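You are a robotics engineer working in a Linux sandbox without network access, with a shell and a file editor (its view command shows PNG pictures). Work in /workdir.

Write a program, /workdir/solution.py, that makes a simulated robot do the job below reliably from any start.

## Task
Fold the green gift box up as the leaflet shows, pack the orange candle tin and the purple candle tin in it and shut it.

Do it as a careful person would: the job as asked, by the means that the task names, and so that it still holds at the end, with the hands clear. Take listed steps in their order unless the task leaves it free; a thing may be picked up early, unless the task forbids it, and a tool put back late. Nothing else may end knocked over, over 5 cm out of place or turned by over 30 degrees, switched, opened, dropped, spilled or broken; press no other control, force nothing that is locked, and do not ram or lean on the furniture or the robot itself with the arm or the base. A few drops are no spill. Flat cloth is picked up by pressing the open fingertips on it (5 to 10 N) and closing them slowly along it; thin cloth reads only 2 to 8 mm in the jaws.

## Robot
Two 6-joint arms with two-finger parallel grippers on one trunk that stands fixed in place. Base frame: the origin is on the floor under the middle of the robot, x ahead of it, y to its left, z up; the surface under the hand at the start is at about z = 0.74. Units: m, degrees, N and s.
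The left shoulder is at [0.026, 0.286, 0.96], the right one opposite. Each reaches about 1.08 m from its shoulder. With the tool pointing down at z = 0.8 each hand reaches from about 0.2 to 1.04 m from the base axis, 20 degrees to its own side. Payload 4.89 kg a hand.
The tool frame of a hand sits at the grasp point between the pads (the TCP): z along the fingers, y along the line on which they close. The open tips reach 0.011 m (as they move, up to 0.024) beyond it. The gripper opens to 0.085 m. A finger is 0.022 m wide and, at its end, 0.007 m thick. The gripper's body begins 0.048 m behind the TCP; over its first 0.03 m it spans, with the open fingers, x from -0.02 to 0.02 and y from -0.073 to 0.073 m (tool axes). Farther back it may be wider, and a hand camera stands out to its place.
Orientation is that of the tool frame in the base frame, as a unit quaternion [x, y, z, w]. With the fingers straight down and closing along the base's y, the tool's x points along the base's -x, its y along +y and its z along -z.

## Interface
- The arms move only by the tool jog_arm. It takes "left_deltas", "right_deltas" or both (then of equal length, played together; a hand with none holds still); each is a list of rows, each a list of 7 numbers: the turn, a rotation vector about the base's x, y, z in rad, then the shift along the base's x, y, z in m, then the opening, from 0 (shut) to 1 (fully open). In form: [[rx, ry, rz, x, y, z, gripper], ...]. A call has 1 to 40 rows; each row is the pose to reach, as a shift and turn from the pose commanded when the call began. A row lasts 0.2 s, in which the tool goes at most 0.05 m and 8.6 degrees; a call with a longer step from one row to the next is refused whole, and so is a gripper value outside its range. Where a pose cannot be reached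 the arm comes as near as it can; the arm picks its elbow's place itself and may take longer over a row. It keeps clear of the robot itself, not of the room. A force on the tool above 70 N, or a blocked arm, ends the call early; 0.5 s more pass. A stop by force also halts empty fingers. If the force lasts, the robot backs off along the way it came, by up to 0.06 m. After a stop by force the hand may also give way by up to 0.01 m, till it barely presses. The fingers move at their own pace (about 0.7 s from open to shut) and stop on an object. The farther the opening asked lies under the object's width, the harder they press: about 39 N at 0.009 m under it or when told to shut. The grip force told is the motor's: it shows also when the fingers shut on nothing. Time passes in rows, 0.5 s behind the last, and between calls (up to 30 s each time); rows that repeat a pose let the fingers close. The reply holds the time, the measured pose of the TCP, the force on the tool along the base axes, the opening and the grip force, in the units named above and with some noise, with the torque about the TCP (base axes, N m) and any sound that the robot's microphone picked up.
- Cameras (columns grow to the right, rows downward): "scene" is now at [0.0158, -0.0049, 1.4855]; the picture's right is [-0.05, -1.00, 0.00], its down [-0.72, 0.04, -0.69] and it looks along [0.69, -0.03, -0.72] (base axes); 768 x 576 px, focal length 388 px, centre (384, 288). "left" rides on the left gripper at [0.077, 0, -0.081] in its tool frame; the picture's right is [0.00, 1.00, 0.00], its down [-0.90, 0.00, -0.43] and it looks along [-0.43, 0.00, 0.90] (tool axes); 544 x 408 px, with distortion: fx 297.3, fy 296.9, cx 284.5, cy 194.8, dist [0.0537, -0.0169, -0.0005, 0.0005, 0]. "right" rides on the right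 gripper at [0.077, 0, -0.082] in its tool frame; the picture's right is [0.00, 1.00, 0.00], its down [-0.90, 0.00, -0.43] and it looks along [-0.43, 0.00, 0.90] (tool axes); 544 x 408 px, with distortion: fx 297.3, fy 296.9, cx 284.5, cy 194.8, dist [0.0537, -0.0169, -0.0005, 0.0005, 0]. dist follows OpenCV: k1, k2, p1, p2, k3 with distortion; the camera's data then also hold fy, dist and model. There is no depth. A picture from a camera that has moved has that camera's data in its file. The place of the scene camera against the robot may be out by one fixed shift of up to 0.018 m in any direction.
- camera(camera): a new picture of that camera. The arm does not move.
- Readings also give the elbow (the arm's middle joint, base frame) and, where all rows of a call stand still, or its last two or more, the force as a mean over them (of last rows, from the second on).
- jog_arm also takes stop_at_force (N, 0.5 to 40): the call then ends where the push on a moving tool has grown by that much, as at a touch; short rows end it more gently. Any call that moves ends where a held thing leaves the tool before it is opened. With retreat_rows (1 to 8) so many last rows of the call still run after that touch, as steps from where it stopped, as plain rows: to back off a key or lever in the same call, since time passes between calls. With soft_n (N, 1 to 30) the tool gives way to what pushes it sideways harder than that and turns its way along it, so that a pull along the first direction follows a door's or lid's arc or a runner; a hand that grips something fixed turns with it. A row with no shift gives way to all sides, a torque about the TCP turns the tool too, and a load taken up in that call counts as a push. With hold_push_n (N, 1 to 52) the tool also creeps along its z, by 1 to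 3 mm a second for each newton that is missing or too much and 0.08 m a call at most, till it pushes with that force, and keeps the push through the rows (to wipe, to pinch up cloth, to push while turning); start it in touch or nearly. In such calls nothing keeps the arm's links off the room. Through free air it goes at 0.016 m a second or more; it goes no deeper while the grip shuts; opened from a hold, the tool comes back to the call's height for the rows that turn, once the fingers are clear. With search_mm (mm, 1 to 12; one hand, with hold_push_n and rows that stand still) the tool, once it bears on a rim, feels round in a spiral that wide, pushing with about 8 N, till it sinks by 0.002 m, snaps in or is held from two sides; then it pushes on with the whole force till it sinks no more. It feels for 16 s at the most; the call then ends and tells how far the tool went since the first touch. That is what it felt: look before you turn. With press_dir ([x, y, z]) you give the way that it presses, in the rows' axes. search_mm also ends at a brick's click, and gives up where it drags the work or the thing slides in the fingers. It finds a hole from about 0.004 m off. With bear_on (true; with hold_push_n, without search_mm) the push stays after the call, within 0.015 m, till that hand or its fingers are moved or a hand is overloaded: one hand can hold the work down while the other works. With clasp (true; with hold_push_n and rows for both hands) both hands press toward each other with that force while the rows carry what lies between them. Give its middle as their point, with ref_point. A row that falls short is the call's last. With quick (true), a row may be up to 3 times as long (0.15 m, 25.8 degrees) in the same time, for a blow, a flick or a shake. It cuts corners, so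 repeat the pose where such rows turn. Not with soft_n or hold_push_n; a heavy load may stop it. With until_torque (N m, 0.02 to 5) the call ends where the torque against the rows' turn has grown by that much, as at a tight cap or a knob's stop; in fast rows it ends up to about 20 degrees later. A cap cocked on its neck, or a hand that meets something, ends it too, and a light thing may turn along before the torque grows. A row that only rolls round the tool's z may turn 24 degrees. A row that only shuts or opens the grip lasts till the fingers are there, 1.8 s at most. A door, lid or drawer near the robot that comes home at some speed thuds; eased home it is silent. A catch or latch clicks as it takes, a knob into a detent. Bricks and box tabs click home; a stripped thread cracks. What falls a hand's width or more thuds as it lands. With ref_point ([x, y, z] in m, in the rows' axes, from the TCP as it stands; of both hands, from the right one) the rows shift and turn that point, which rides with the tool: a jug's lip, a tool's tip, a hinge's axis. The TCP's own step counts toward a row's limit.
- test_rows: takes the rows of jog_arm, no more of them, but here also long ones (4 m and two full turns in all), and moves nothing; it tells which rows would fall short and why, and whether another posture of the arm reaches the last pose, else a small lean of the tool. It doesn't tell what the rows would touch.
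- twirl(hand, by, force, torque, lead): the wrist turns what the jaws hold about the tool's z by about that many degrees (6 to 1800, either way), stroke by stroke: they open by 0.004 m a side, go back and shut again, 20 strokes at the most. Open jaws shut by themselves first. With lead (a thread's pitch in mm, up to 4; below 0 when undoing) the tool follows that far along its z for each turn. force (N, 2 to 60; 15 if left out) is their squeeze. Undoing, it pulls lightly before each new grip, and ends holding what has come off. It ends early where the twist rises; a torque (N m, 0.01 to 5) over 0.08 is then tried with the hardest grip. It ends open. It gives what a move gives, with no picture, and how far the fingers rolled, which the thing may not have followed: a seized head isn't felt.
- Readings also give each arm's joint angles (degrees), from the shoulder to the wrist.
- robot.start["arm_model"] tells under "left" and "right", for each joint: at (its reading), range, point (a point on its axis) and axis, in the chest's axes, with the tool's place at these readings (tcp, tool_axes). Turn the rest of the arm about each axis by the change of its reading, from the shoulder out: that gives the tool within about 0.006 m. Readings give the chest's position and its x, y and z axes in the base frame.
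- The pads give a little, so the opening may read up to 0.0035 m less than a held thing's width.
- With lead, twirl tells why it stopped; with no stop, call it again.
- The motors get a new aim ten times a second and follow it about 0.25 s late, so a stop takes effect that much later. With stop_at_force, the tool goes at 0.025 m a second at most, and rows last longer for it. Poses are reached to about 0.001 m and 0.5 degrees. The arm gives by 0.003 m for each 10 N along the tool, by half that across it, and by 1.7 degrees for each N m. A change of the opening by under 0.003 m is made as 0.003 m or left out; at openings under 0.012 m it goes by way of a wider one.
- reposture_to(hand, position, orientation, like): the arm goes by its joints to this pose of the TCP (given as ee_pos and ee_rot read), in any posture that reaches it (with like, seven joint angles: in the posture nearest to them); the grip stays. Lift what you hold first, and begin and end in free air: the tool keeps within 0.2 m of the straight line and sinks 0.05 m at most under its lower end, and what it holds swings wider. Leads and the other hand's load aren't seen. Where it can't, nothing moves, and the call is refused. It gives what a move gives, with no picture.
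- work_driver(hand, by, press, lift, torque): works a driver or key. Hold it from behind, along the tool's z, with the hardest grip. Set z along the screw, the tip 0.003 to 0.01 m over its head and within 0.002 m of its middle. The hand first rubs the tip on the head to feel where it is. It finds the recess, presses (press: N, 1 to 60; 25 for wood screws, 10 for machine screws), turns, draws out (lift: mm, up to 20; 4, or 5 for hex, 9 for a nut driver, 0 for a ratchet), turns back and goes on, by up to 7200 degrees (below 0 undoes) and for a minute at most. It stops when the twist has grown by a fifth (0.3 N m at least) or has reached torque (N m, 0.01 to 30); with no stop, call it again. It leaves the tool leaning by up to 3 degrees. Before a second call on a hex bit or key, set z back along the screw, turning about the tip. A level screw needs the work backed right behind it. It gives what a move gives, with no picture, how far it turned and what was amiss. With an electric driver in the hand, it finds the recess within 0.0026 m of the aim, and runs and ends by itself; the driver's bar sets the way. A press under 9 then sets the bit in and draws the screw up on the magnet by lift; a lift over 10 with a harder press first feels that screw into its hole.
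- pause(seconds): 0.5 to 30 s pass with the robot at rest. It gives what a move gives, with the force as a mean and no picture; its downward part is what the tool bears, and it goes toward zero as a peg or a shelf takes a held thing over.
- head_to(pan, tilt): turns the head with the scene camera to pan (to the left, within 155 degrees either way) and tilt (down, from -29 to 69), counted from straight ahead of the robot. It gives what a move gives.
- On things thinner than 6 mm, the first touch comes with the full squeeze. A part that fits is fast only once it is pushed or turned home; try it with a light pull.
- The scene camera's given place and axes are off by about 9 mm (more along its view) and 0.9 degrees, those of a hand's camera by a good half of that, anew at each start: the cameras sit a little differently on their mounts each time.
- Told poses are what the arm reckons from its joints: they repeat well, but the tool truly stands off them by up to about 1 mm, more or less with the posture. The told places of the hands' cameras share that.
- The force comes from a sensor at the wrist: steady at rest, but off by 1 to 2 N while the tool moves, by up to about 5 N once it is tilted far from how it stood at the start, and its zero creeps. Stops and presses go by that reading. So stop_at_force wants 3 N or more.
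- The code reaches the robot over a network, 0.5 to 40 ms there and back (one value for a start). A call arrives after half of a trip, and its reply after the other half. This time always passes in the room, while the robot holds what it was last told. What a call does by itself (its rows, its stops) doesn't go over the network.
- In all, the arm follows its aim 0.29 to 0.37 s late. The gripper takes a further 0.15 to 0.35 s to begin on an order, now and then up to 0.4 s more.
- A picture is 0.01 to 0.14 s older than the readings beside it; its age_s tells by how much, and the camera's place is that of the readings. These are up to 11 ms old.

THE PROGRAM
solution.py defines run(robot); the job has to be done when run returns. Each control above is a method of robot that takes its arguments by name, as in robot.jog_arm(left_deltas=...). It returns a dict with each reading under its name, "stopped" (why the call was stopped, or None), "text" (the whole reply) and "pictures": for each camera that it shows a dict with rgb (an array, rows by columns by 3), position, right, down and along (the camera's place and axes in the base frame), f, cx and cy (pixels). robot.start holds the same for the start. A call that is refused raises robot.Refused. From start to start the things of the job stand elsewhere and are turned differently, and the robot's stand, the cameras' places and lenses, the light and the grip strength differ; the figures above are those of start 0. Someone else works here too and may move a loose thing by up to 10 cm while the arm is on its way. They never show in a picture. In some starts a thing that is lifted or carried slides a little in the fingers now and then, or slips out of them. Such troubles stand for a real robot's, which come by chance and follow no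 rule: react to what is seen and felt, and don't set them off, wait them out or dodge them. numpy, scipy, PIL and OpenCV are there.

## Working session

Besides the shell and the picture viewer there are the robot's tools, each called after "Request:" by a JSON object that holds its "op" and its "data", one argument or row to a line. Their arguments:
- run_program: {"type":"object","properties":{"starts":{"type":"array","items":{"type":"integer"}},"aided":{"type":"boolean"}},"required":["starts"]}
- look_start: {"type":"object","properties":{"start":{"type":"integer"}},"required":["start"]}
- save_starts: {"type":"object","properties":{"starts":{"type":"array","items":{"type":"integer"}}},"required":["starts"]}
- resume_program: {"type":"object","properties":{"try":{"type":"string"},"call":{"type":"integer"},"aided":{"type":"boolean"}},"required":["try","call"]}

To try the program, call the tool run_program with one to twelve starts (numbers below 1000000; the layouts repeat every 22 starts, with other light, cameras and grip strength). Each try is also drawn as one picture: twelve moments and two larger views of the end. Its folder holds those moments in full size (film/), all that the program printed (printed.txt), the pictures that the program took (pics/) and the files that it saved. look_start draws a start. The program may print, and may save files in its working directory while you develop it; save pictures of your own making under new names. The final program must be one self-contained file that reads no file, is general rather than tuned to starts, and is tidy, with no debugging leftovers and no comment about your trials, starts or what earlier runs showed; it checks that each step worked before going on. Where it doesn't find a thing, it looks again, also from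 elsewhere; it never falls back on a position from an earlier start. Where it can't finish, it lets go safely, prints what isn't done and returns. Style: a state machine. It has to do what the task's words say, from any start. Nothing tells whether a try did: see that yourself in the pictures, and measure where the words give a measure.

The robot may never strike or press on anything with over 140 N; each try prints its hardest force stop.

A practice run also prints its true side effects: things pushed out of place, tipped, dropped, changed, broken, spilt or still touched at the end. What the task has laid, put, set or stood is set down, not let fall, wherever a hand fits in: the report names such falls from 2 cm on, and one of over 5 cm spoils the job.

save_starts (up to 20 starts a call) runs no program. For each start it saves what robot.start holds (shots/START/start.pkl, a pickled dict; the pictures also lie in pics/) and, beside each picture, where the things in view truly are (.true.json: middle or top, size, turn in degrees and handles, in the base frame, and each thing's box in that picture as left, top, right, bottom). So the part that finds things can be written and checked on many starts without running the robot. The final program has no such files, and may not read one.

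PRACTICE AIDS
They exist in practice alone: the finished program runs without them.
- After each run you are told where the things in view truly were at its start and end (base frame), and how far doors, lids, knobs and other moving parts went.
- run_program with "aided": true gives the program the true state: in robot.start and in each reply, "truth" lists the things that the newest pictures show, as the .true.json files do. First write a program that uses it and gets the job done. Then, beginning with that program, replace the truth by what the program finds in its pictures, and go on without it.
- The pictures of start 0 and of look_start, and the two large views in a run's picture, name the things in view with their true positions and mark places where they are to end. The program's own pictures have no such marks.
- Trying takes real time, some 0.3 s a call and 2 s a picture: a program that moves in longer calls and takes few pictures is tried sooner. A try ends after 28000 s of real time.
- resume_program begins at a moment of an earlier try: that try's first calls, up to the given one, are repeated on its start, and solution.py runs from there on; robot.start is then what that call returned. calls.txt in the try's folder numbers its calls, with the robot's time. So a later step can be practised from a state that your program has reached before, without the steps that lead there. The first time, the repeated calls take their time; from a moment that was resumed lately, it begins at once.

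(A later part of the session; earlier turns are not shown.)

Request:
{"op": "run_program", "data": {
  "starts": [1,3,5,9,13,16],
  "aided": true
}}

```text
start 1: the program ran to its end; ended at 778 s after 381 calls; force stops 0; side effects: none; picture: runs/061_start1/film.png
truly, at the start (base frame, m): green gift box middle [0.75, 0.085, 0.741], turned -76.0 degrees; candle tin middle [0.807, 0.356, 0.751], turned -101.0 degrees; green gift box inside top [0.754, 0.086, 0.743], turned -76.0 degrees; candle tin middle [0.661, -0.201, 0.751], turned -168.0 degrees; green gift box left inner wall middle [0.701, 0.274, 0.741], turned to 0.0 degrees (shut 90.0, open 0.0); green gift box left wall top middle [0.71, 0.239, 0.741], turned to 0.0 degrees (shut 90.0, open 0.0); green gift box left outer wall middle [0.72, 0.203, 0.741], turned to -0.0 degrees (shut 90.0, open 0.0); green gift box left front ear middle [0.639, 0.169, 0.741], turned to -0.0 degrees (shut 90.0, open 0.0); green gift box left back ear middle [0.806, 0.211, 0.741], turned to 0.0 degrees (shut 90.0, open 0.0); green gift box right front ear middle [0.693, -0.042, 0.741], turned to -0.0 degrees (shut 90.0, open 0.0); green gift box left lid wing middle [0.893, 0.226, 0.741], turned to 0.0 degrees (shut 90.0, open 0.0); green gift box front wall middle [0.665, 0.063, 0.741], turned to 0.0 degrees (shut 90.0, open 0.0); green gift box right wall top middle [0.789, -0.069, 0.741], turned to 0.0 degrees (shut 90.0, open 0.0); green gift box back wall middle [0.835, 0.106, 0.741], turned to -0.0 degrees (shut 90.0, open 0.0); green gift box right inner wall middle [0.798, -0.104, 0.741], turned to 0.0 degrees (shut 90.0, open 0.0); green gift box right outer wall middle [0.78, -0.034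, 0.741], turned to -0.0 degrees (shut 90.0, open 0.0)
truly, at the end (base frame, m): green gift box right wall top middle [0.658, -0.089, 0.808], turned to 91.3 degrees (shut 90.0, open 0.0); green gift box left wall top middle [0.67, 0.081, 0.808], turned to 94.4 degrees (shut 90.0, open 0.0); green gift box right outer wall middle [0.658, -0.092, 0.775], turned to 89.6 degrees (shut 90.0, open 0.0); green gift box right lid wing middle [0.66, -0.081, 0.781], turned to 89.1 degrees (shut 90.0, open 0.0); green gift box right inner wall middle [0.658, -0.085, 0.775], turned to 88.1 degrees (shut 90.0, open 0.0); dome nut middle [0.675, -0.555, 0.758], turned -90.0 degrees; green gift box left outer wall middle [0.67, 0.084, 0.775], turned to 89.6 degrees (shut 90.0, open 0.0); green gift box left lid wing middle [0.671, 0.074, 0.781], turned to 88.1 degrees (shut 90.0, open 0.0); green gift box left inner wall middle [0.669, 0.078, 0.775], turned to 85.9 degrees (shut 90.0, open 0.0); new cartridge middle [0.773, -0.535, 0.774], turned -90.0 degrees; green gift box lid middle [0.664, -0.004, 0.806], turned to 91.4 degrees (shut 90.0, open 0.0)
truly, parts that move: green gift box left inner wall turns from 90 (shut) to 0 (open) degrees: 0 at the start, -1.1 to 99.3 on the way, 85.9 at the end; green gift box left wall top turns from 90 (shut) to 0 (open) degrees: 0 at the start, -1 to 99.4 on the way, 94.4 at the end; green gift box left outer wall turns from 90 (shut) to 0 (open) degrees: -0 at the start, -0.5 to 90.3 on the way, 89.6 at the end; green gift box left front ear turns from 90 (shut) to 0 (open) degrees: -0 at the start, -21.9 to 140.3 on the way, 89.5 at the end; green gift box left back ear turns from 90 (shut) to 0 (open) degrees: 0 at the start,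 -1.1 to 148.9 on the way, 89.5 at the end; green gift box right front ear turns from 90 (shut) to 0 (open) degrees: -0 at the start, -21.9 to 139.5 on the way, 89.5 at the end; green gift box left lid wing turns from 90 (shut) to 0 (open) degrees: 0 at the start, -1.5 to 143.9 on the way, 88.1 at the end; green gift box front wall turns from 90 (shut) to 0 (open) degrees: 0 at the start, 0 to 146 on the way, 89.2 at the end
The box is folded, packed and shut.
END lid89 tuck90 outerL90 outerR89 clicks 4

start 3: the program ran to its end; ended at 771 s after 377 calls; force stops 0; side effects: none; picture: runs/061_start3/film.png
truly, at the start (base frame, m): green gift box middle [0.758, 0.173, 0.741], turned -108.0 degrees; candle tin middle [0.741, 0.489, 0.751], turned 73.0 degrees; green gift box inside top [0.762, 0.172, 0.743], turned -108.0 degrees; candle tin middle [0.892, -0.168, 0.751], turned 75.0 degrees; green gift box right inner wall middle [0.697, -0.012, 0.741], turned to 0.0 degrees (shut 90.0, open 0.0); green gift box right wall top middle [0.708, 0.022, 0.741], turned to 0.0 degrees (shut 90.0, open 0.0); green gift box front wall middle [0.676, 0.2, 0.741], turned to 0.0 degrees (shut 90.0, open 0.0); green gift box right front ear middle [0.642, 0.097, 0.741], turned to -0.0 degrees (shut 90.0, open 0.0); green gift box left front ear middle [0.711, 0.303, 0.741], turned to -0.0 degrees (shut 90.0, open 0.0); green gift box right outer wall middle [0.72, 0.057, 0.741], turned to -0.0 degrees (shut 90.0, open 0.0); green gift box right back ear middle [0.806, 0.042, 0.741], turned to 0.0 degrees (shut 90.0, open 0.0); green gift box left outer wall middle [0.797, 0.289, 0.741], turned to -0.0 degrees (shut 90.0, open 0.0)
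truly, at the end (base frame, m): green gift box right wall top middle [0.666, -0.088, 0.808], turned to 92.3 degrees (shut 90.0, open 0.0); green gift box left wall top middle [0.667, 0.082, 0.808], turned to 90.8 degrees (shut 90.0, open 0.0); dome nut middle [0.675, -0.505, 0.758], turned -90.0 degrees; green gift box right outer wall middle [0.666, -0.092, 0.775], turned to 89.6 degrees (shut 90.0, open 0.0); green gift box right lid wing middle [0.668, -0.081, 0.781], turned to 89.1 degrees (shut 90.0, open 0.0); green gift box left outer wall middle [0.667, 0.085, 0.775], turned to 89.6 degrees (shut 90.0, open 0.0); green gift box right inner wall middle [0.666, -0.085, 0.775], turned to 87.1 degrees (shut 90.0, open 0.0); green gift box left lid wing middle [0.669, 0.075, 0.781], turned to 88.2 degrees (shut 90.0, open 0.0); green gift box left inner wall middle [0.667, 0.079, 0.775], turned to 89.5 degrees (shut 90.0, open 0.0); new cartridge middle [0.773, -0.485, 0.774], turned -90.0 degrees
truly, parts that move: green gift box right inner wall turns from 90 (shut) to 0 (open) degrees: 0 at the start, -1.2 to 106.3 on the way, 87.1 at the end; green gift box right wall top turns from 90 (shut) to 0 (open) degrees: 0 at the start, -1.1 to 98.6 on the way, 92.3 at the end; green gift box front wall turns from 90 (shut) to 0 (open) degrees: 0 at the start, 0 to 146.3 on the way, 89.3 at the end; green gift box right front ear turns from 90 (shut) to 0 (open) degrees: -0 at the start, -22.6 to 140.3 on the way, 89.5 at the end; green gift box left front ear turns from 90 (shut) to 0 (open) degrees: -0 at the start, -22.6 to 141.5 on the way, 89.5 at the end; green gift box right outer wall turns from 90 (shut) to 0 (open) degrees: -0 at the start, -0.6 to 90.3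 on the way, 89.6 at the end; green gift box right back ear turns from 90 (shut) to 0 (open) degrees: 0 at the start, -0.6 to 146.5 on the way, 89.5 at the end; green gift box left outer wall turns from 90 (shut) to 0 (open) degrees: -0 at the start, -0.8 to 90.3 on the way, 89.6 at the end
The box is folded, packed and shut.
END lid90 tuck88 outerL89 outerR89 clicks 4

start 5: the program ran to its end; ended at 766 s after 369 calls; force stops 0; side effects: none; picture: runs/061_start5/film.png
truly, at the start (base frame, m): green gift box middle [0.754, -0.139, 0.741], turned -66.0 degrees; candle tin middle [0.773, 0.304, 0.751], turned -176.0 degrees; green gift box inside top [0.758, -0.137, 0.743], turned -66.0 degrees; candle tin middle [0.984, -0.43, 0.751], turned 29.0 degrees; green gift box left inner wall middle [0.675, 0.04, 0.741], turned to 0.0 degrees (shut 90.0, open 0.0); green gift box left wall top middle [0.69, 0.007, 0.741], turned to 0.0 degrees (shut 90.0, open 0.0); green gift box left front ear middle [0.631, -0.074, 0.741], turned to -0.0 degrees (shut 90.0, open 0.0); green gift box left outer wall middle [0.705, -0.027, 0.741], turned to -0.0 degrees (shut 90.0, open 0.0); green gift box left back ear middle [0.789, -0.004, 0.741], turned to 0.0 degrees (shut 90.0, open 0.0)
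truly, at the end (base frame, m): green gift box right wall top middle [0.706, -0.087, 0.809], turned to 89.9 degrees (shut 90.0, open 0.0); green gift box left wall top middle [0.709, 0.084, 0.808], turned to 90.6 degrees (shut 90.0, open 0.0); green gift box right outer wall middle [0.706, -0.09, 0.775], turned to 89.6 degrees (shut 90.0, open 0.0); green gift box right lid wing middle [0.707, -0.079, 0.781], turned to 89.1 degrees (shut 90.0, open 0.0); green gift box left outer wall middle [0.709, 0.087, 0.775], turned to 89.6 degrees (shut 90.0, open 0.0); green gift box right inner wall middle [0.706, -0.083, 0.776], turned to 89.5 degrees (shut 90.0, open 0.0); green gift box left lid wing middle [0.71, 0.076, 0.781], turned to 89.1 degrees (shut 90.0, open 0.0); green gift box left inner wall middle [0.709, 0.08, 0.775], turned to 88.8 degrees (shut 90.0, open 0.0)
truly, parts that move: green gift box left inner wall turns from 90 (shut) to 0 (open) degrees: 0 at the start, -1.2 to 99.4 on the way, 88.8 at the end; green gift box left wall top turns from 90 (shut) to 0 (open) degrees: 0 at the start, -1.1 to 99.4 on the way, 90.6 at the end; green gift box left front ear turns from 90 (shut) to 0 (open) degrees: -0 at the start, -20.6 to 140 on the way, 89.5 at the end; green gift box left outer wall turns from 90 (shut) to 0 (open) degrees: -0 at the start, -0.6 to 90.3 on the way, 89.6 at the end; green gift box left back ear turns from 90 (shut) to 0 (open) degrees: 0 at the start, -0.7 to 148.3 on the way, 89.5 at the end; green gift box front wall turns from 90 (shut) to 0 (open) degrees: 0 at the start, 0 to 145.5 on the way, 89.3 at the end; green gift box back wall turns from 90 (shut) to 0 (open) degrees: -0 at the start, -0.1 to 135 on the way, 91.1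 at the end; green gift box left lid wing turns from 90 (shut) to 0 (open) degrees: 0 at the start, -1.5 to 143.9 on the way, 89.1 at the end
The box is folded, packed and shut.
END lid90 tuck88 outerL90 outerR89 clicks 4

start 9: the program ran to its end; ended at 795 s after 388 calls; force stops 0; side effects: none; picture: runs/061_start9/film.png
truly, at the start (base frame, m): green gift box middle [0.762, 0.076, 0.741], turned -57.0 degrees; candle tin middle [0.976, 0.407, 0.751], turned 32.0 degrees; green gift box inside top [0.765, 0.078, 0.743], turned -57.0 degrees; candle tin middle [0.968, -0.136, 0.751], turned 39.0 degrees; green gift box left inner wall middle [0.656, 0.24, 0.741], turned to 0.0 degrees (shut 90.0, open 0.0); green gift box left wall top middle [0.676, 0.21, 0.741], turned to 0.0 degrees (shut 90.0, open 0.0); green gift box left outer wall middle [0.696, 0.179, 0.741], turned to -0.0 degrees (shut 90.0, open 0.0); green gift box left front ear middle [0.63, 0.121, 0.741], turned to -0.0 degrees (shut 90.0, open 0.0); green gift box left back ear middle [0.775, 0.214, 0.741], turned to 0.0 degrees (shut 90.0, open 0.0); green gift box left lid wing middle [0.853, 0.255, 0.741], turned to 0.0 degrees (shut 90.0, open 0.0); green gift box front wall middle [0.688, 0.029, 0.741], turned to 0.0 degrees (shut 90.0, open 0.0); green gift box back wall middle [0.835, 0.123, 0.741], turned to -0.0 degrees (shut 90.0, open 0.0)
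truly, at the end (base frame, m): green gift box right wall top middle [0.696, -0.089, 0.809], turned to 88.1 degrees (shut 90.0, open 0.0); green gift box left wall top middle [0.702, 0.081, 0.808], turned to 94.2 degrees (shut 90.0, open 0.0); green gift box right outer wall middle [0.696, -0.093, 0.775], turned to 89.6 degrees (shut 90.0, open 0.0); green gift box right lid wing middle [0.698, -0.081, 0.781], turned to 89.1 degrees (shut 90.0, open 0.0); green gift box right inner wall middle [0.696, -0.085, 0.776], turned to 91.3 degrees (shut 90.0, open 0.0); green gift box left outer wall middle [0.702, 0.084, 0.775], turned to 89.6 degrees (shut 90.0, open 0.0); green gift box left lid wing middle [0.704, 0.074, 0.781], turned to 88.1 degrees (shut 90.0, open 0.0); dome nut middle [0.725, -0.555, 0.758], turned -90.0 degrees; green gift box left inner wall middle [0.702, 0.078, 0.775], turned to 86.1 degrees (shut 90.0, open 0.0)
truly, parts that move: green gift box left inner wall turns from 90 (shut) to 0 (open) degrees: 0 at the start, -1.2 to 109.3 on the way, 86.1 at the end; green gift box left wall top turns from 90 (shut) to 0 (open) degrees: 0 at the start, -1.1 to 99.4 on the way, 94.2 at the end; green gift box left outer wall turns from 90 (shut) to 0 (open) degrees: -0 at the start, -0.7 to 90.4 on the way, 89.6 at the end; green gift box left front ear turns from 90 (shut) to 0 (open) degrees: -0 at the start, -20.2 to 140 on the way, 89.5 at the end; green gift box left back ear turns from 90 (shut) to 0 (open) degrees: 0 at the start, 0 to 148.4 on the way, 89.5 at the end; green gift box left lid wing turns from 90 (shut) to 0 (open) degrees: 0 at the start, -1.5 to 144.3 on the way, 88.1 at the end; green gift box front wall turns from 90 (shut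) to 0 (open) degrees: 0 at the start, 0 to 145.4 on the way, 89.3 at the end; green gift box back wall turns from 90 (shut) to 0 (open) degrees: -0 at the start, -0.1 to 134.6 on the way, 91.1 at the end
TROUBLE 235 the left hand missed the orange tin pack/take_tin
The box is folded, packed and shut.
END lid89 tuck87 outerL89 outerR90 clicks 4

start 13: the program ran to its end; ended at 778 s after 389 calls; force stops 0; side effects: none; picture: runs/061_start13/film.png
truly, at the start (base frame, m): green gift box middle [0.75, -0.039, 0.741], turned -69.0 degrees; candle tin middle [0.781, 0.218, 0.751], turned -92.0 degrees; green gift box inside top [0.754, -0.037, 0.743], turned -69.0 degrees; candle tin middle [1.015, -0.314, 0.751], turned -118.0 degrees; green gift box left inner wall middle [0.681, 0.144, 0.741], turned to 0.0 degrees (shut 90.0, open 0.0); green gift box left wall top middle [0.694, 0.11, 0.741], turned to 0.0 degrees (shut 90.0, open 0.0); green gift box left outer wall middle [0.707, 0.076, 0.741], turned to -0.0 degrees (shut 90.0, open 0.0); green gift box left back ear middle [0.792, 0.094, 0.741], turned to 0.0 degrees (shut 90.0, open 0.0); green gift box left front ear middle [0.631, 0.033, 0.741], turned to -0.0 degrees (shut 90.0, open 0.0); green gift box left lid wing middle [0.876, 0.118, 0.741], turned to 0.0 degrees (shut 90.0, open 0.0); green gift box back wall middle [0.832, -0.007, 0.741], turned to -0.0 degrees (shut 90.0, open 0.0); green gift box front wall middle [0.668, -0.07, 0.741], turned to 0.0 degrees (shut 90.0, open 0.0); green gift box right inner wall middle [0.819, -0.221, 0.741], turned to 0.0 degrees (shut 90.0, open 0.0); green gift box right front ear middle [0.708, -0.171, 0.741], turned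 to -0.0 degrees (shut 90.0, open 0.0); green gift box lid middle [0.912, 0.023, 0.741], turned to -0.0 degrees (shut 90.0, open 0.0); green gift box right wall top middle [0.806, -0.187, 0.741], turned to 0.0 degrees (shut 90.0, open 0.0)
truly, at the end (base frame, m): green gift box right wall top middle [0.703, -0.088, 0.809], turned to 90.3 degrees (shut 90.0, open 0.0); green gift box left wall top middle [0.704, 0.082, 0.808], turned to 91.8 degrees (shut 90.0, open 0.0); green gift box right outer wall middle [0.703, -0.091, 0.775], turned to 89.6 degrees (shut 90.0, open 0.0); green gift box right lid wing middle [0.704, -0.08, 0.781], turned to 89.1 degrees (shut 90.0, open 0.0); green gift box right inner wall middle [0.703, -0.084, 0.776], turned to 89.0 degrees (shut 90.0, open 0.0); green gift box left outer wall middle [0.704, 0.086, 0.775], turned to 89.6 degrees (shut 90.0, open 0.0); green gift box left lid wing middle [0.706, 0.074, 0.781], turned to 89.1 degrees (shut 90.0, open 0.0); green gift box left inner wall middle [0.704, 0.078, 0.775], turned to 87.6 degrees (shut 90.0, open 0.0)
truly, parts that move: green gift box left inner wall turns from 90 (shut) to 0 (open) degrees: 0 at the start, -1.2 to 99.7 on the way, 87.6 at the end; green gift box left wall top turns from 90 (shut) to 0 (open) degrees: 0 at the start, -1.1 to 99.4 on the way, 91.8 at the end; green gift box left outer wall turns from 90 (shut) to 0 (open) degrees: -0 at the start, -0.7 to 90.3 on the way, 89.6 at the end; green gift box left back ear turns from 90 (shut) to 0 (open) degrees: 0 at the start, -0.8 to 146.5 on the way, 89.5 at the end; green gift box left front ear turns from 90 (shut) to 0 (open) degrees: -0 at the start, -22 to 140.2 on the way, 89.5 at the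 end; green gift box left lid wing turns from 90 (shut) to 0 (open) degrees: 0 at the start, -1.5 to 144 on the way, 89.1 at the end; green gift box back wall turns from 90 (shut) to 0 (open) degrees: -0 at the start, -0.1 to 134.5 on the way, 91.1 at the end; green gift box front wall turns from 90 (shut) to 0 (open) degrees: 0 at the start, 0 to 146.1 on the way, 89.3 at the end
The box is folded, packed and shut.
END lid89 tuck90 outerL89 outerR90 clicks 4

start 16: the program ran to its end; ended at 773 s after 397 calls; force stops 0; side effects: none; picture: runs/061_start16/film.png
truly, at the start (base frame, m): green gift box middle [0.853, -0.036, 0.741], turned 56.0 degrees; candle tin middle [0.839, 0.292, 0.751], turned -32.0 degrees; green gift box inside top [0.85, -0.034, 0.743], turned 56.0 degrees; candle tin middle [0.727, -0.345, 0.751], turned -179.0 degrees; green gift box tuck flap middle [0.641, 0.107, 0.741], turned to -0.0 degrees (shut 90.0, open 0.0); green gift box left inner wall middle [0.744, -0.198, 0.741], turned to 0.0 degrees (shut 90.0, open 0.0); green gift box right lid wing middle [0.766, 0.145, 0.741], turned to 0.0 degrees (shut 90.0, open 0.0); green gift box lid middle [0.709, 0.061, 0.741], turned to -0.0 degrees (shut 90.0, open 0.0); green gift box left wall top middle [0.764, -0.168, 0.741], turned to 0.0 degrees (shut 90.0, open 0.0); green gift box left back ear middle [0.721, -0.078, 0.741], turned to 0.0 degrees (shut 90.0, open 0.0); green gift box left lid wing middle [0.653, -0.023, 0.741], turned to 0.0 degrees (shut 90.0, open 0.0); green gift box left outer wall middle [0.785, -0.137, 0.741], turned to -0.0 degrees (shut 90.0, open 0.0); green gift box back wall middle [0.781, 0.013, 0.741], turned to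 -0.0 degrees (shut 90.0, open 0.0); green gift box right back ear middle [0.843, 0.103, 0.741], turned to 0.0 degrees (shut 90.0, open 0.0); green gift box left front ear middle [0.864, -0.174, 0.741], turned to -0.0 degrees (shut 90.0, open 0.0)
truly, at the end (base frame, m): green gift box right wall top middle [0.668, -0.087, 0.808], turned to 90.6 degrees (shut 90.0, open 0.0); green gift box left wall top middle [0.671, 0.084, 0.808], turned to 90.5 degrees (shut 90.0, open 0.0); green gift box right outer wall middle [0.667, -0.09, 0.775], turned to 89.6 degrees (shut 90.0, open 0.0); green gift box right lid wing middle [0.669, -0.079, 0.781], turned to 89.1 degrees (shut 90.0, open 0.0); green gift box left outer wall middle [0.671, 0.087, 0.775], turned to 89.6 degrees (shut 90.0, open 0.0); green gift box right inner wall middle [0.668, -0.083, 0.775], turned to 88.8 degrees (shut 90.0, open 0.0); green gift box left lid wing middle [0.673, 0.076, 0.781], turned to 89.1 degrees (shut 90.0, open 0.0); green gift box left inner wall middle [0.671, 0.08, 0.776], turned to 88.9 degrees (shut 90.0, open 0.0)
truly, parts that move: green gift box tuck flap turns from 90 (shut) to 0 (open) degrees: -0 at the start, -0.9 to 103.5 on the way, 88.2 at the end; green gift box left inner wall turns from 90 (shut) to 0 (open) degrees: 0 at the start, -1.1 to 100 on the way, 88.9 at the end; green gift box right lid wing turns from 90 (shut) to 0 (open) degrees: 0 at the start, -1.4 to 143.5 on the way, 89.1 at the end; green gift box lid turns from 90 (shut) to 0 (open) degrees: -0 at the start, -0.5 to 91.4 on the way, 91.4 at the end; green gift box left wall top turns from 90 (shut) to 0 (open) degrees: 0 at the start, -1 to 99.4 on the way, 90.5 at the end; green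 gift box left back ear turns from 90 (shut) to 0 (open) degrees: 0 at the start, -0.5 to 147.6 on the way, 89.5 at the end; green gift box left lid wing turns from 90 (shut) to 0 (open) degrees: 0 at the start, -1.5 to 144.7 on the way, 89.1 at the end; green gift box left outer wall turns from 90 (shut) to 0 (open) degrees: -0 at the start, -0.6 to 90.4 on the way, 89.6 at the end
The box is folded, packed and shut.
END lid91 tuck88 outerL90 outerR90 clicks 4
```

```bash
cd /workdir; sed -n '/== PACK/,/== WINGS/p' runs/061_start9/dev.txt | cut -c1-130; for s in 1 3 5 13 16; do echo "--$s"; grep "tin \|survey\|!!" runs/061_start$s/dev.txt | cut -c1-100 | grep -v "left the tool"; done
```

```text
== PACK after call 230 t 495.5
   tin orange left True [975.4 406.4] [-0.6 -0.6] []
235 tin l[-410  276    7] F[1 0 1] w49 | inL89 wingL-2 outL90 topL90 lid1 inR91 outR90 topR88 @696,-1,741 y-90 t0 
While packing the tins: the left hand missed the orange tin.
TROUBLE 235 the left hand missed the orange tin pack/take_tin
   at l[-410  276    7] F[1 0 1] w49 r[ 328 -127  347] F[ 0  1 -1] w85 | inL89 wingL-2 outL90 topL90 lid1 inR91 outR90 topR88 @696
241 look err [ 2.5 -0.9] -0.2 | inL89 wingL-2 outL90 topL90 lid1 inR91 outR90 topR88 @696,-1,741 y-90 t0
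   tin orange [902.3 428.9] []
== PACK after call 241 t 509.6
   tin orange left True [902.1 429.7] [ 0.1 -0.3] []
246 tin l[-432  202    9] F[1 0 1] w55 | inL89 wingL-2 outL90 topL90 lid1 inR91 outR90 topR88 @696,-1,741 y-90 t0 
251 look err [ 2.8 -0.7] -0.0 | back90 front89 feL90 inL89 wingL-2 outL90 topL90 lid1 inR91 outR90 topR88 @696,-1,741 y-90 t0
253 set l[-13   9  12] F[1 1 2] w55 | back90 front89 feL90 inL89 wingL-2 outL90 topL90 lid1 feR90 inR91 outR90 topR88 @696,-1,741 
   tin orange left True [713.3  10. ] [ 5.3 -1. ] [-11.8  14.5]
261 look err [ 2.3 -1.1] -0.2 | feL90 inL89 wingL-2 outL90 topL90 lid1 feR90 inR91 outR90 topR88 @696,-1,741 y-90 t0
== PACK after call 261 t 538.0
265 look err [ 1.7 -0.9] -0.4 | back90 front89 feL90 inL89 wingL-2 outL90 topL90 lid1 inR91 outR90 topR88 @696,-1,741 y-90 t0
267 steady r[ 94 -20  65] F[ 0 -3 16] w42 | back90 front89 feL90 inL89 outL90 topL90 lid1 inR91 outR90 topR88 @696,-1,741 y-90 t0 
   !! 272 558.4 stopped in row 2 (right hand): the held thing left the tool; the commanded pose is now the measured one
279 look err [ 2.5 -1.1] -0.1 | feL90 inL89 wingL-2 outL90 topL90 lid1 inR91 outR90 topR88 @696,-1,741 y-90 t0
   tin orange [717.8  43.1] [-45.3  19.2]
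== PACK after call 279 t 566.5
   tin purple right True [ 951.8 -227.8] [-2.2  1.2] []
284 tin r[225 254   9] F[0 0 0] w55 | back90 front89 wingL-2 lid1 inR91 outR90 topR88 @696,-1,741 y-90 t0 
289 look err [ 1.7 -0.9] -0.1 | back90 front89 inL89 wingL-2 outL90 topL90 lid1 feR90 inR91 outR90 topR88 @696,-1,741 y-90 t0
291 set r[16 -8 12] F[0 0 1] w55 | back90 front89 feL90 inL89 outL90 topL90 lid1 feR90 inR91 outR90 topR88 @696,-1,741 y-90 t0 sto
   tin purple right True [691.3 -16.8] [-1.7  0.2] [14.8 -6.3]
299 look err [ 2.4 -1.2] -0.2 | feL90 inL89 wingL-2 outL90 topL90 lid1 feR90 inR91 outR90 topR88 @696,-1,741 y-90 t0
   tin purple [697.8 -16.9] [14.7 -0.6]
== PACK after call 299 t 594.3
== WINGS after call 299 t 594.3
--1
survey found 0.99 (array([1.3, 0.1]), '-0.2') {'scene': array([-9.7,  7.1,  4.8, -0.2, -0.1,  0.2]),
   tin orange scene True [805.9 355. ] [-1.1 -1. ] []
   tin purple scene True [ 661.5 -199.3] [0.5 1.7] []
   tin purple right True [ 660.7 -199.4] [-0.3  1.6] []
29 tin r[ 253 -158    8] F[ 1 -1  0] w55 |  @750,85,741 y-76 t0 
   tin purple right True [ 737.5 -345.5] [-0.5  1.5] []
   tin orange left True [806.4 356.4] [-0.6  0.4] []
239 tin l[-360  137    8] F[-1  0  1] w55 | back90 front89 inL89 wingL-2 outL90 topL91 lid1 inR88 ou
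   tin orange left True [677.5  12.2] [ 4.5 -0.8] [-13.5  13.5]
   tin orange [683.4  44.1] [-44.9  19.1]
   tin purple right True [ 736.7 -346.2] [-1.3  0.8] []
276 tin r[345  79   8] F[ 1 -1  0] w55 | back90 front89 wingL-2 lid1 inR88 outR90 topR91 @661,-1,741
   tin purple right True [658.  -14.6] [1.  0.4] [14.7 -6.2]
--3
survey found 0.95 (array([0.9, 1.1]), '0.1') {'scene': array([-1.9, -1.1, 18.9,  0. , -0.2,  1.4]), 
   tin orange scene True [741.7 489.4] [0.7 0.4] []
   tin purple scene True [ 896. -167.] [4. 1.] []
   tin purple right True [ 891.5 -166.2] [-0.5  1.8] []
29 tin r[281 233   9] F[0 0 0] w54 |  @758,173,741 y-108 t0 
   tin purple right True [ 902.8 -224.7] [-1.2  1.3] []
   tin purple [ 900.  -224.8] []
   tin purple [ 907.  -226.1] []
   tin purple [ 900.4 -219. ] []
   tin purple [ 906.8 -226.3] []
   tin orange left True [738.4 489.8] [-2.6  0.8] []
235 tin l[-490   75    8] F[-1  0  1] w55 | inL90 wingL-1 topL89 lid1 inR87 outR90 topR92 @659,-2,74
   tin orange left True [675.9  13.3] [2.9 1.3] [-13.9  15.3]
   tin orange [683.3  13.7] [-13.7  22.1]
   tin purple [ 900.1 -219.7] []
   tin orange [684.   45.5] [-45.6  22.7]
   tin purple [ 907.1 -226.2] []
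   tin purple right True [ 902.7 -226.3] [-1.3 -0.3] []
272 tin r[225 242   9] F[0 0 0] w55 | back90 front89 inL90 wingL-1 lid1 inR87 topR92 @659,-2,741 y-9
   tin purple right True [651.  -16.3] [-2.  -1.3] [16.4 -9.1]
   tin purple [659.9 -13. ] [13.3 -0.6]
   tin orange [682.6  54.1] [-55.6  14.6]
--5
survey found 0.99 (array([0.7, 1. ]), '-0.3') {'scene': array([-5.2, -7.7, -3.8, -0.3,  0.3,  0.4]),
   tin orange scene True [776.3 304.2] [3.3 0.2] []
   tin purple scene True [ 983.4 -428.2] [-0.6  1.8] []
   tin orange [766.4 309.3] []
   tin orange [776.2 304.2] []
   tin purple [ 977.8 -417.1] []
   tin purple [ 983.3 -428.2] []
   tin orange left True [770.9 304.5] [-2.1  0.5] []
226 tin l[-308   64    8] F[-1 -1  0] w55 | back90 front89 inL89 wingL-2 outL90 topL90 lid1 inR90 ou
   tin orange left True [715.   10.7] [ 4.  -0.3] [-13.3  15.1]
   tin orange [720.9  11.5] [-13.7  20.9]
   tin orange [721.4  42.9] [-45.1  20.8]
   tin purple right True [ 984.3 -429. ] [0.3 1. ] []
264 tin r[422 292   8] F[0 0 0] w54 | inL89 wingL-2 outL90 topL90 outR90 topR90 @698,-2,741 y-91 t0 
   tin purple right True [691.  -16.8] [1.  0.2] [15.6 -7.5]
--13
survey found 0.99 (array([-0.2,  0.1]), '0.0') {'scene': array([ 8.9,  4. , 10.1,  0.2,  0.4,  0.9])
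   tin orange scene True [778.7 217.8] [-2.3 -0.2] []
   tin purple scene True [1012.4 -313.3] [-2.6  0.7] []
   tin orange left True [779.8 219.9] [-1.2  1.9] []
29 tin l[-231  120    9] F[0 1 0] w55 |  @750,-39,741 y-69 t0 
   tin orange left True [771.7 299.5] [-1.3  1.5] []
   tin purple right True [1012.4 -312.7] [-2.6  1.3] []
41 tin r[349 148   9] F[0 1 1] w55 |  @750,-39,741 y-69 t0 
   tin purple right True [ 949.4 -316.2] [-3.6  0.8] []
   tin orange [772.6 288.8] []
   tin orange [771.4 297.4] []
   tin orange left True [770.5 298.1] [-2.5  0.1] []
246 tin l[-302   71    8] F[0 0 0] w55 | back90 front89 inL88 wingL-2 outL90 topL92 lid1 inR89 outR9
   tin orange left True [711.2   9.8] [ 3.2 -0.2] [-13.4  14. ]
   tin orange [717.6   9.3] [-12.4  20.2]
   tin orange [718.5  41.4] [-44.8  20.7]
   tin purple right True [ 949.7 -317.5] [-3.3 -0.5] []
284 tin r[312 255   8] F[0 1 1] w54 | back90 wingL-2 topL92 lid1 inR89 outR90 topR90 @696,-3,741 y-9
   tin purple right True [690.9 -17.1] [-1.1 -0.1] [14.1 -5.5]
--16
survey found 0.99 (array([ 0.4, -0.5]), '-0.2') {'scene': array([-1.9, -4.4,  7.8,  0. ,  0.4, -0.4]
   tin orange scene True [837.6 291.3] [-1.4 -0.7] []
   tin purple scene True [ 726.2 -346.9] [-0.8 -1.9] []
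   tin orange left True [837.2 291.4] [-1.8 -0.6] []
253 tin l[-296  170    7] F[-1  0  1] w55 | back90 front89 inL89 wingL-2 outL90 topL90 lid1 inR89 ou
   tin orange left True [677.5  11.9] [ 2.5 -0.1] [-13.6  13.7]
   tin orange [684.9  12.6] [-14.9  21.2]
   tin orange [686.4  43.6] [-46.2  22.5]
   tin purple right True [ 726.1 -345.8] [-0.9 -0.8] []
292 tin r[342  65   8] F[-1  0  0] w55 | back90 front89 wingL-2 lid1 inR89 outR90 topR91 @662,-1,741
   tin purple right True [656.4 -16.5] [0.4 0.5] [14.7 -6.8]
```

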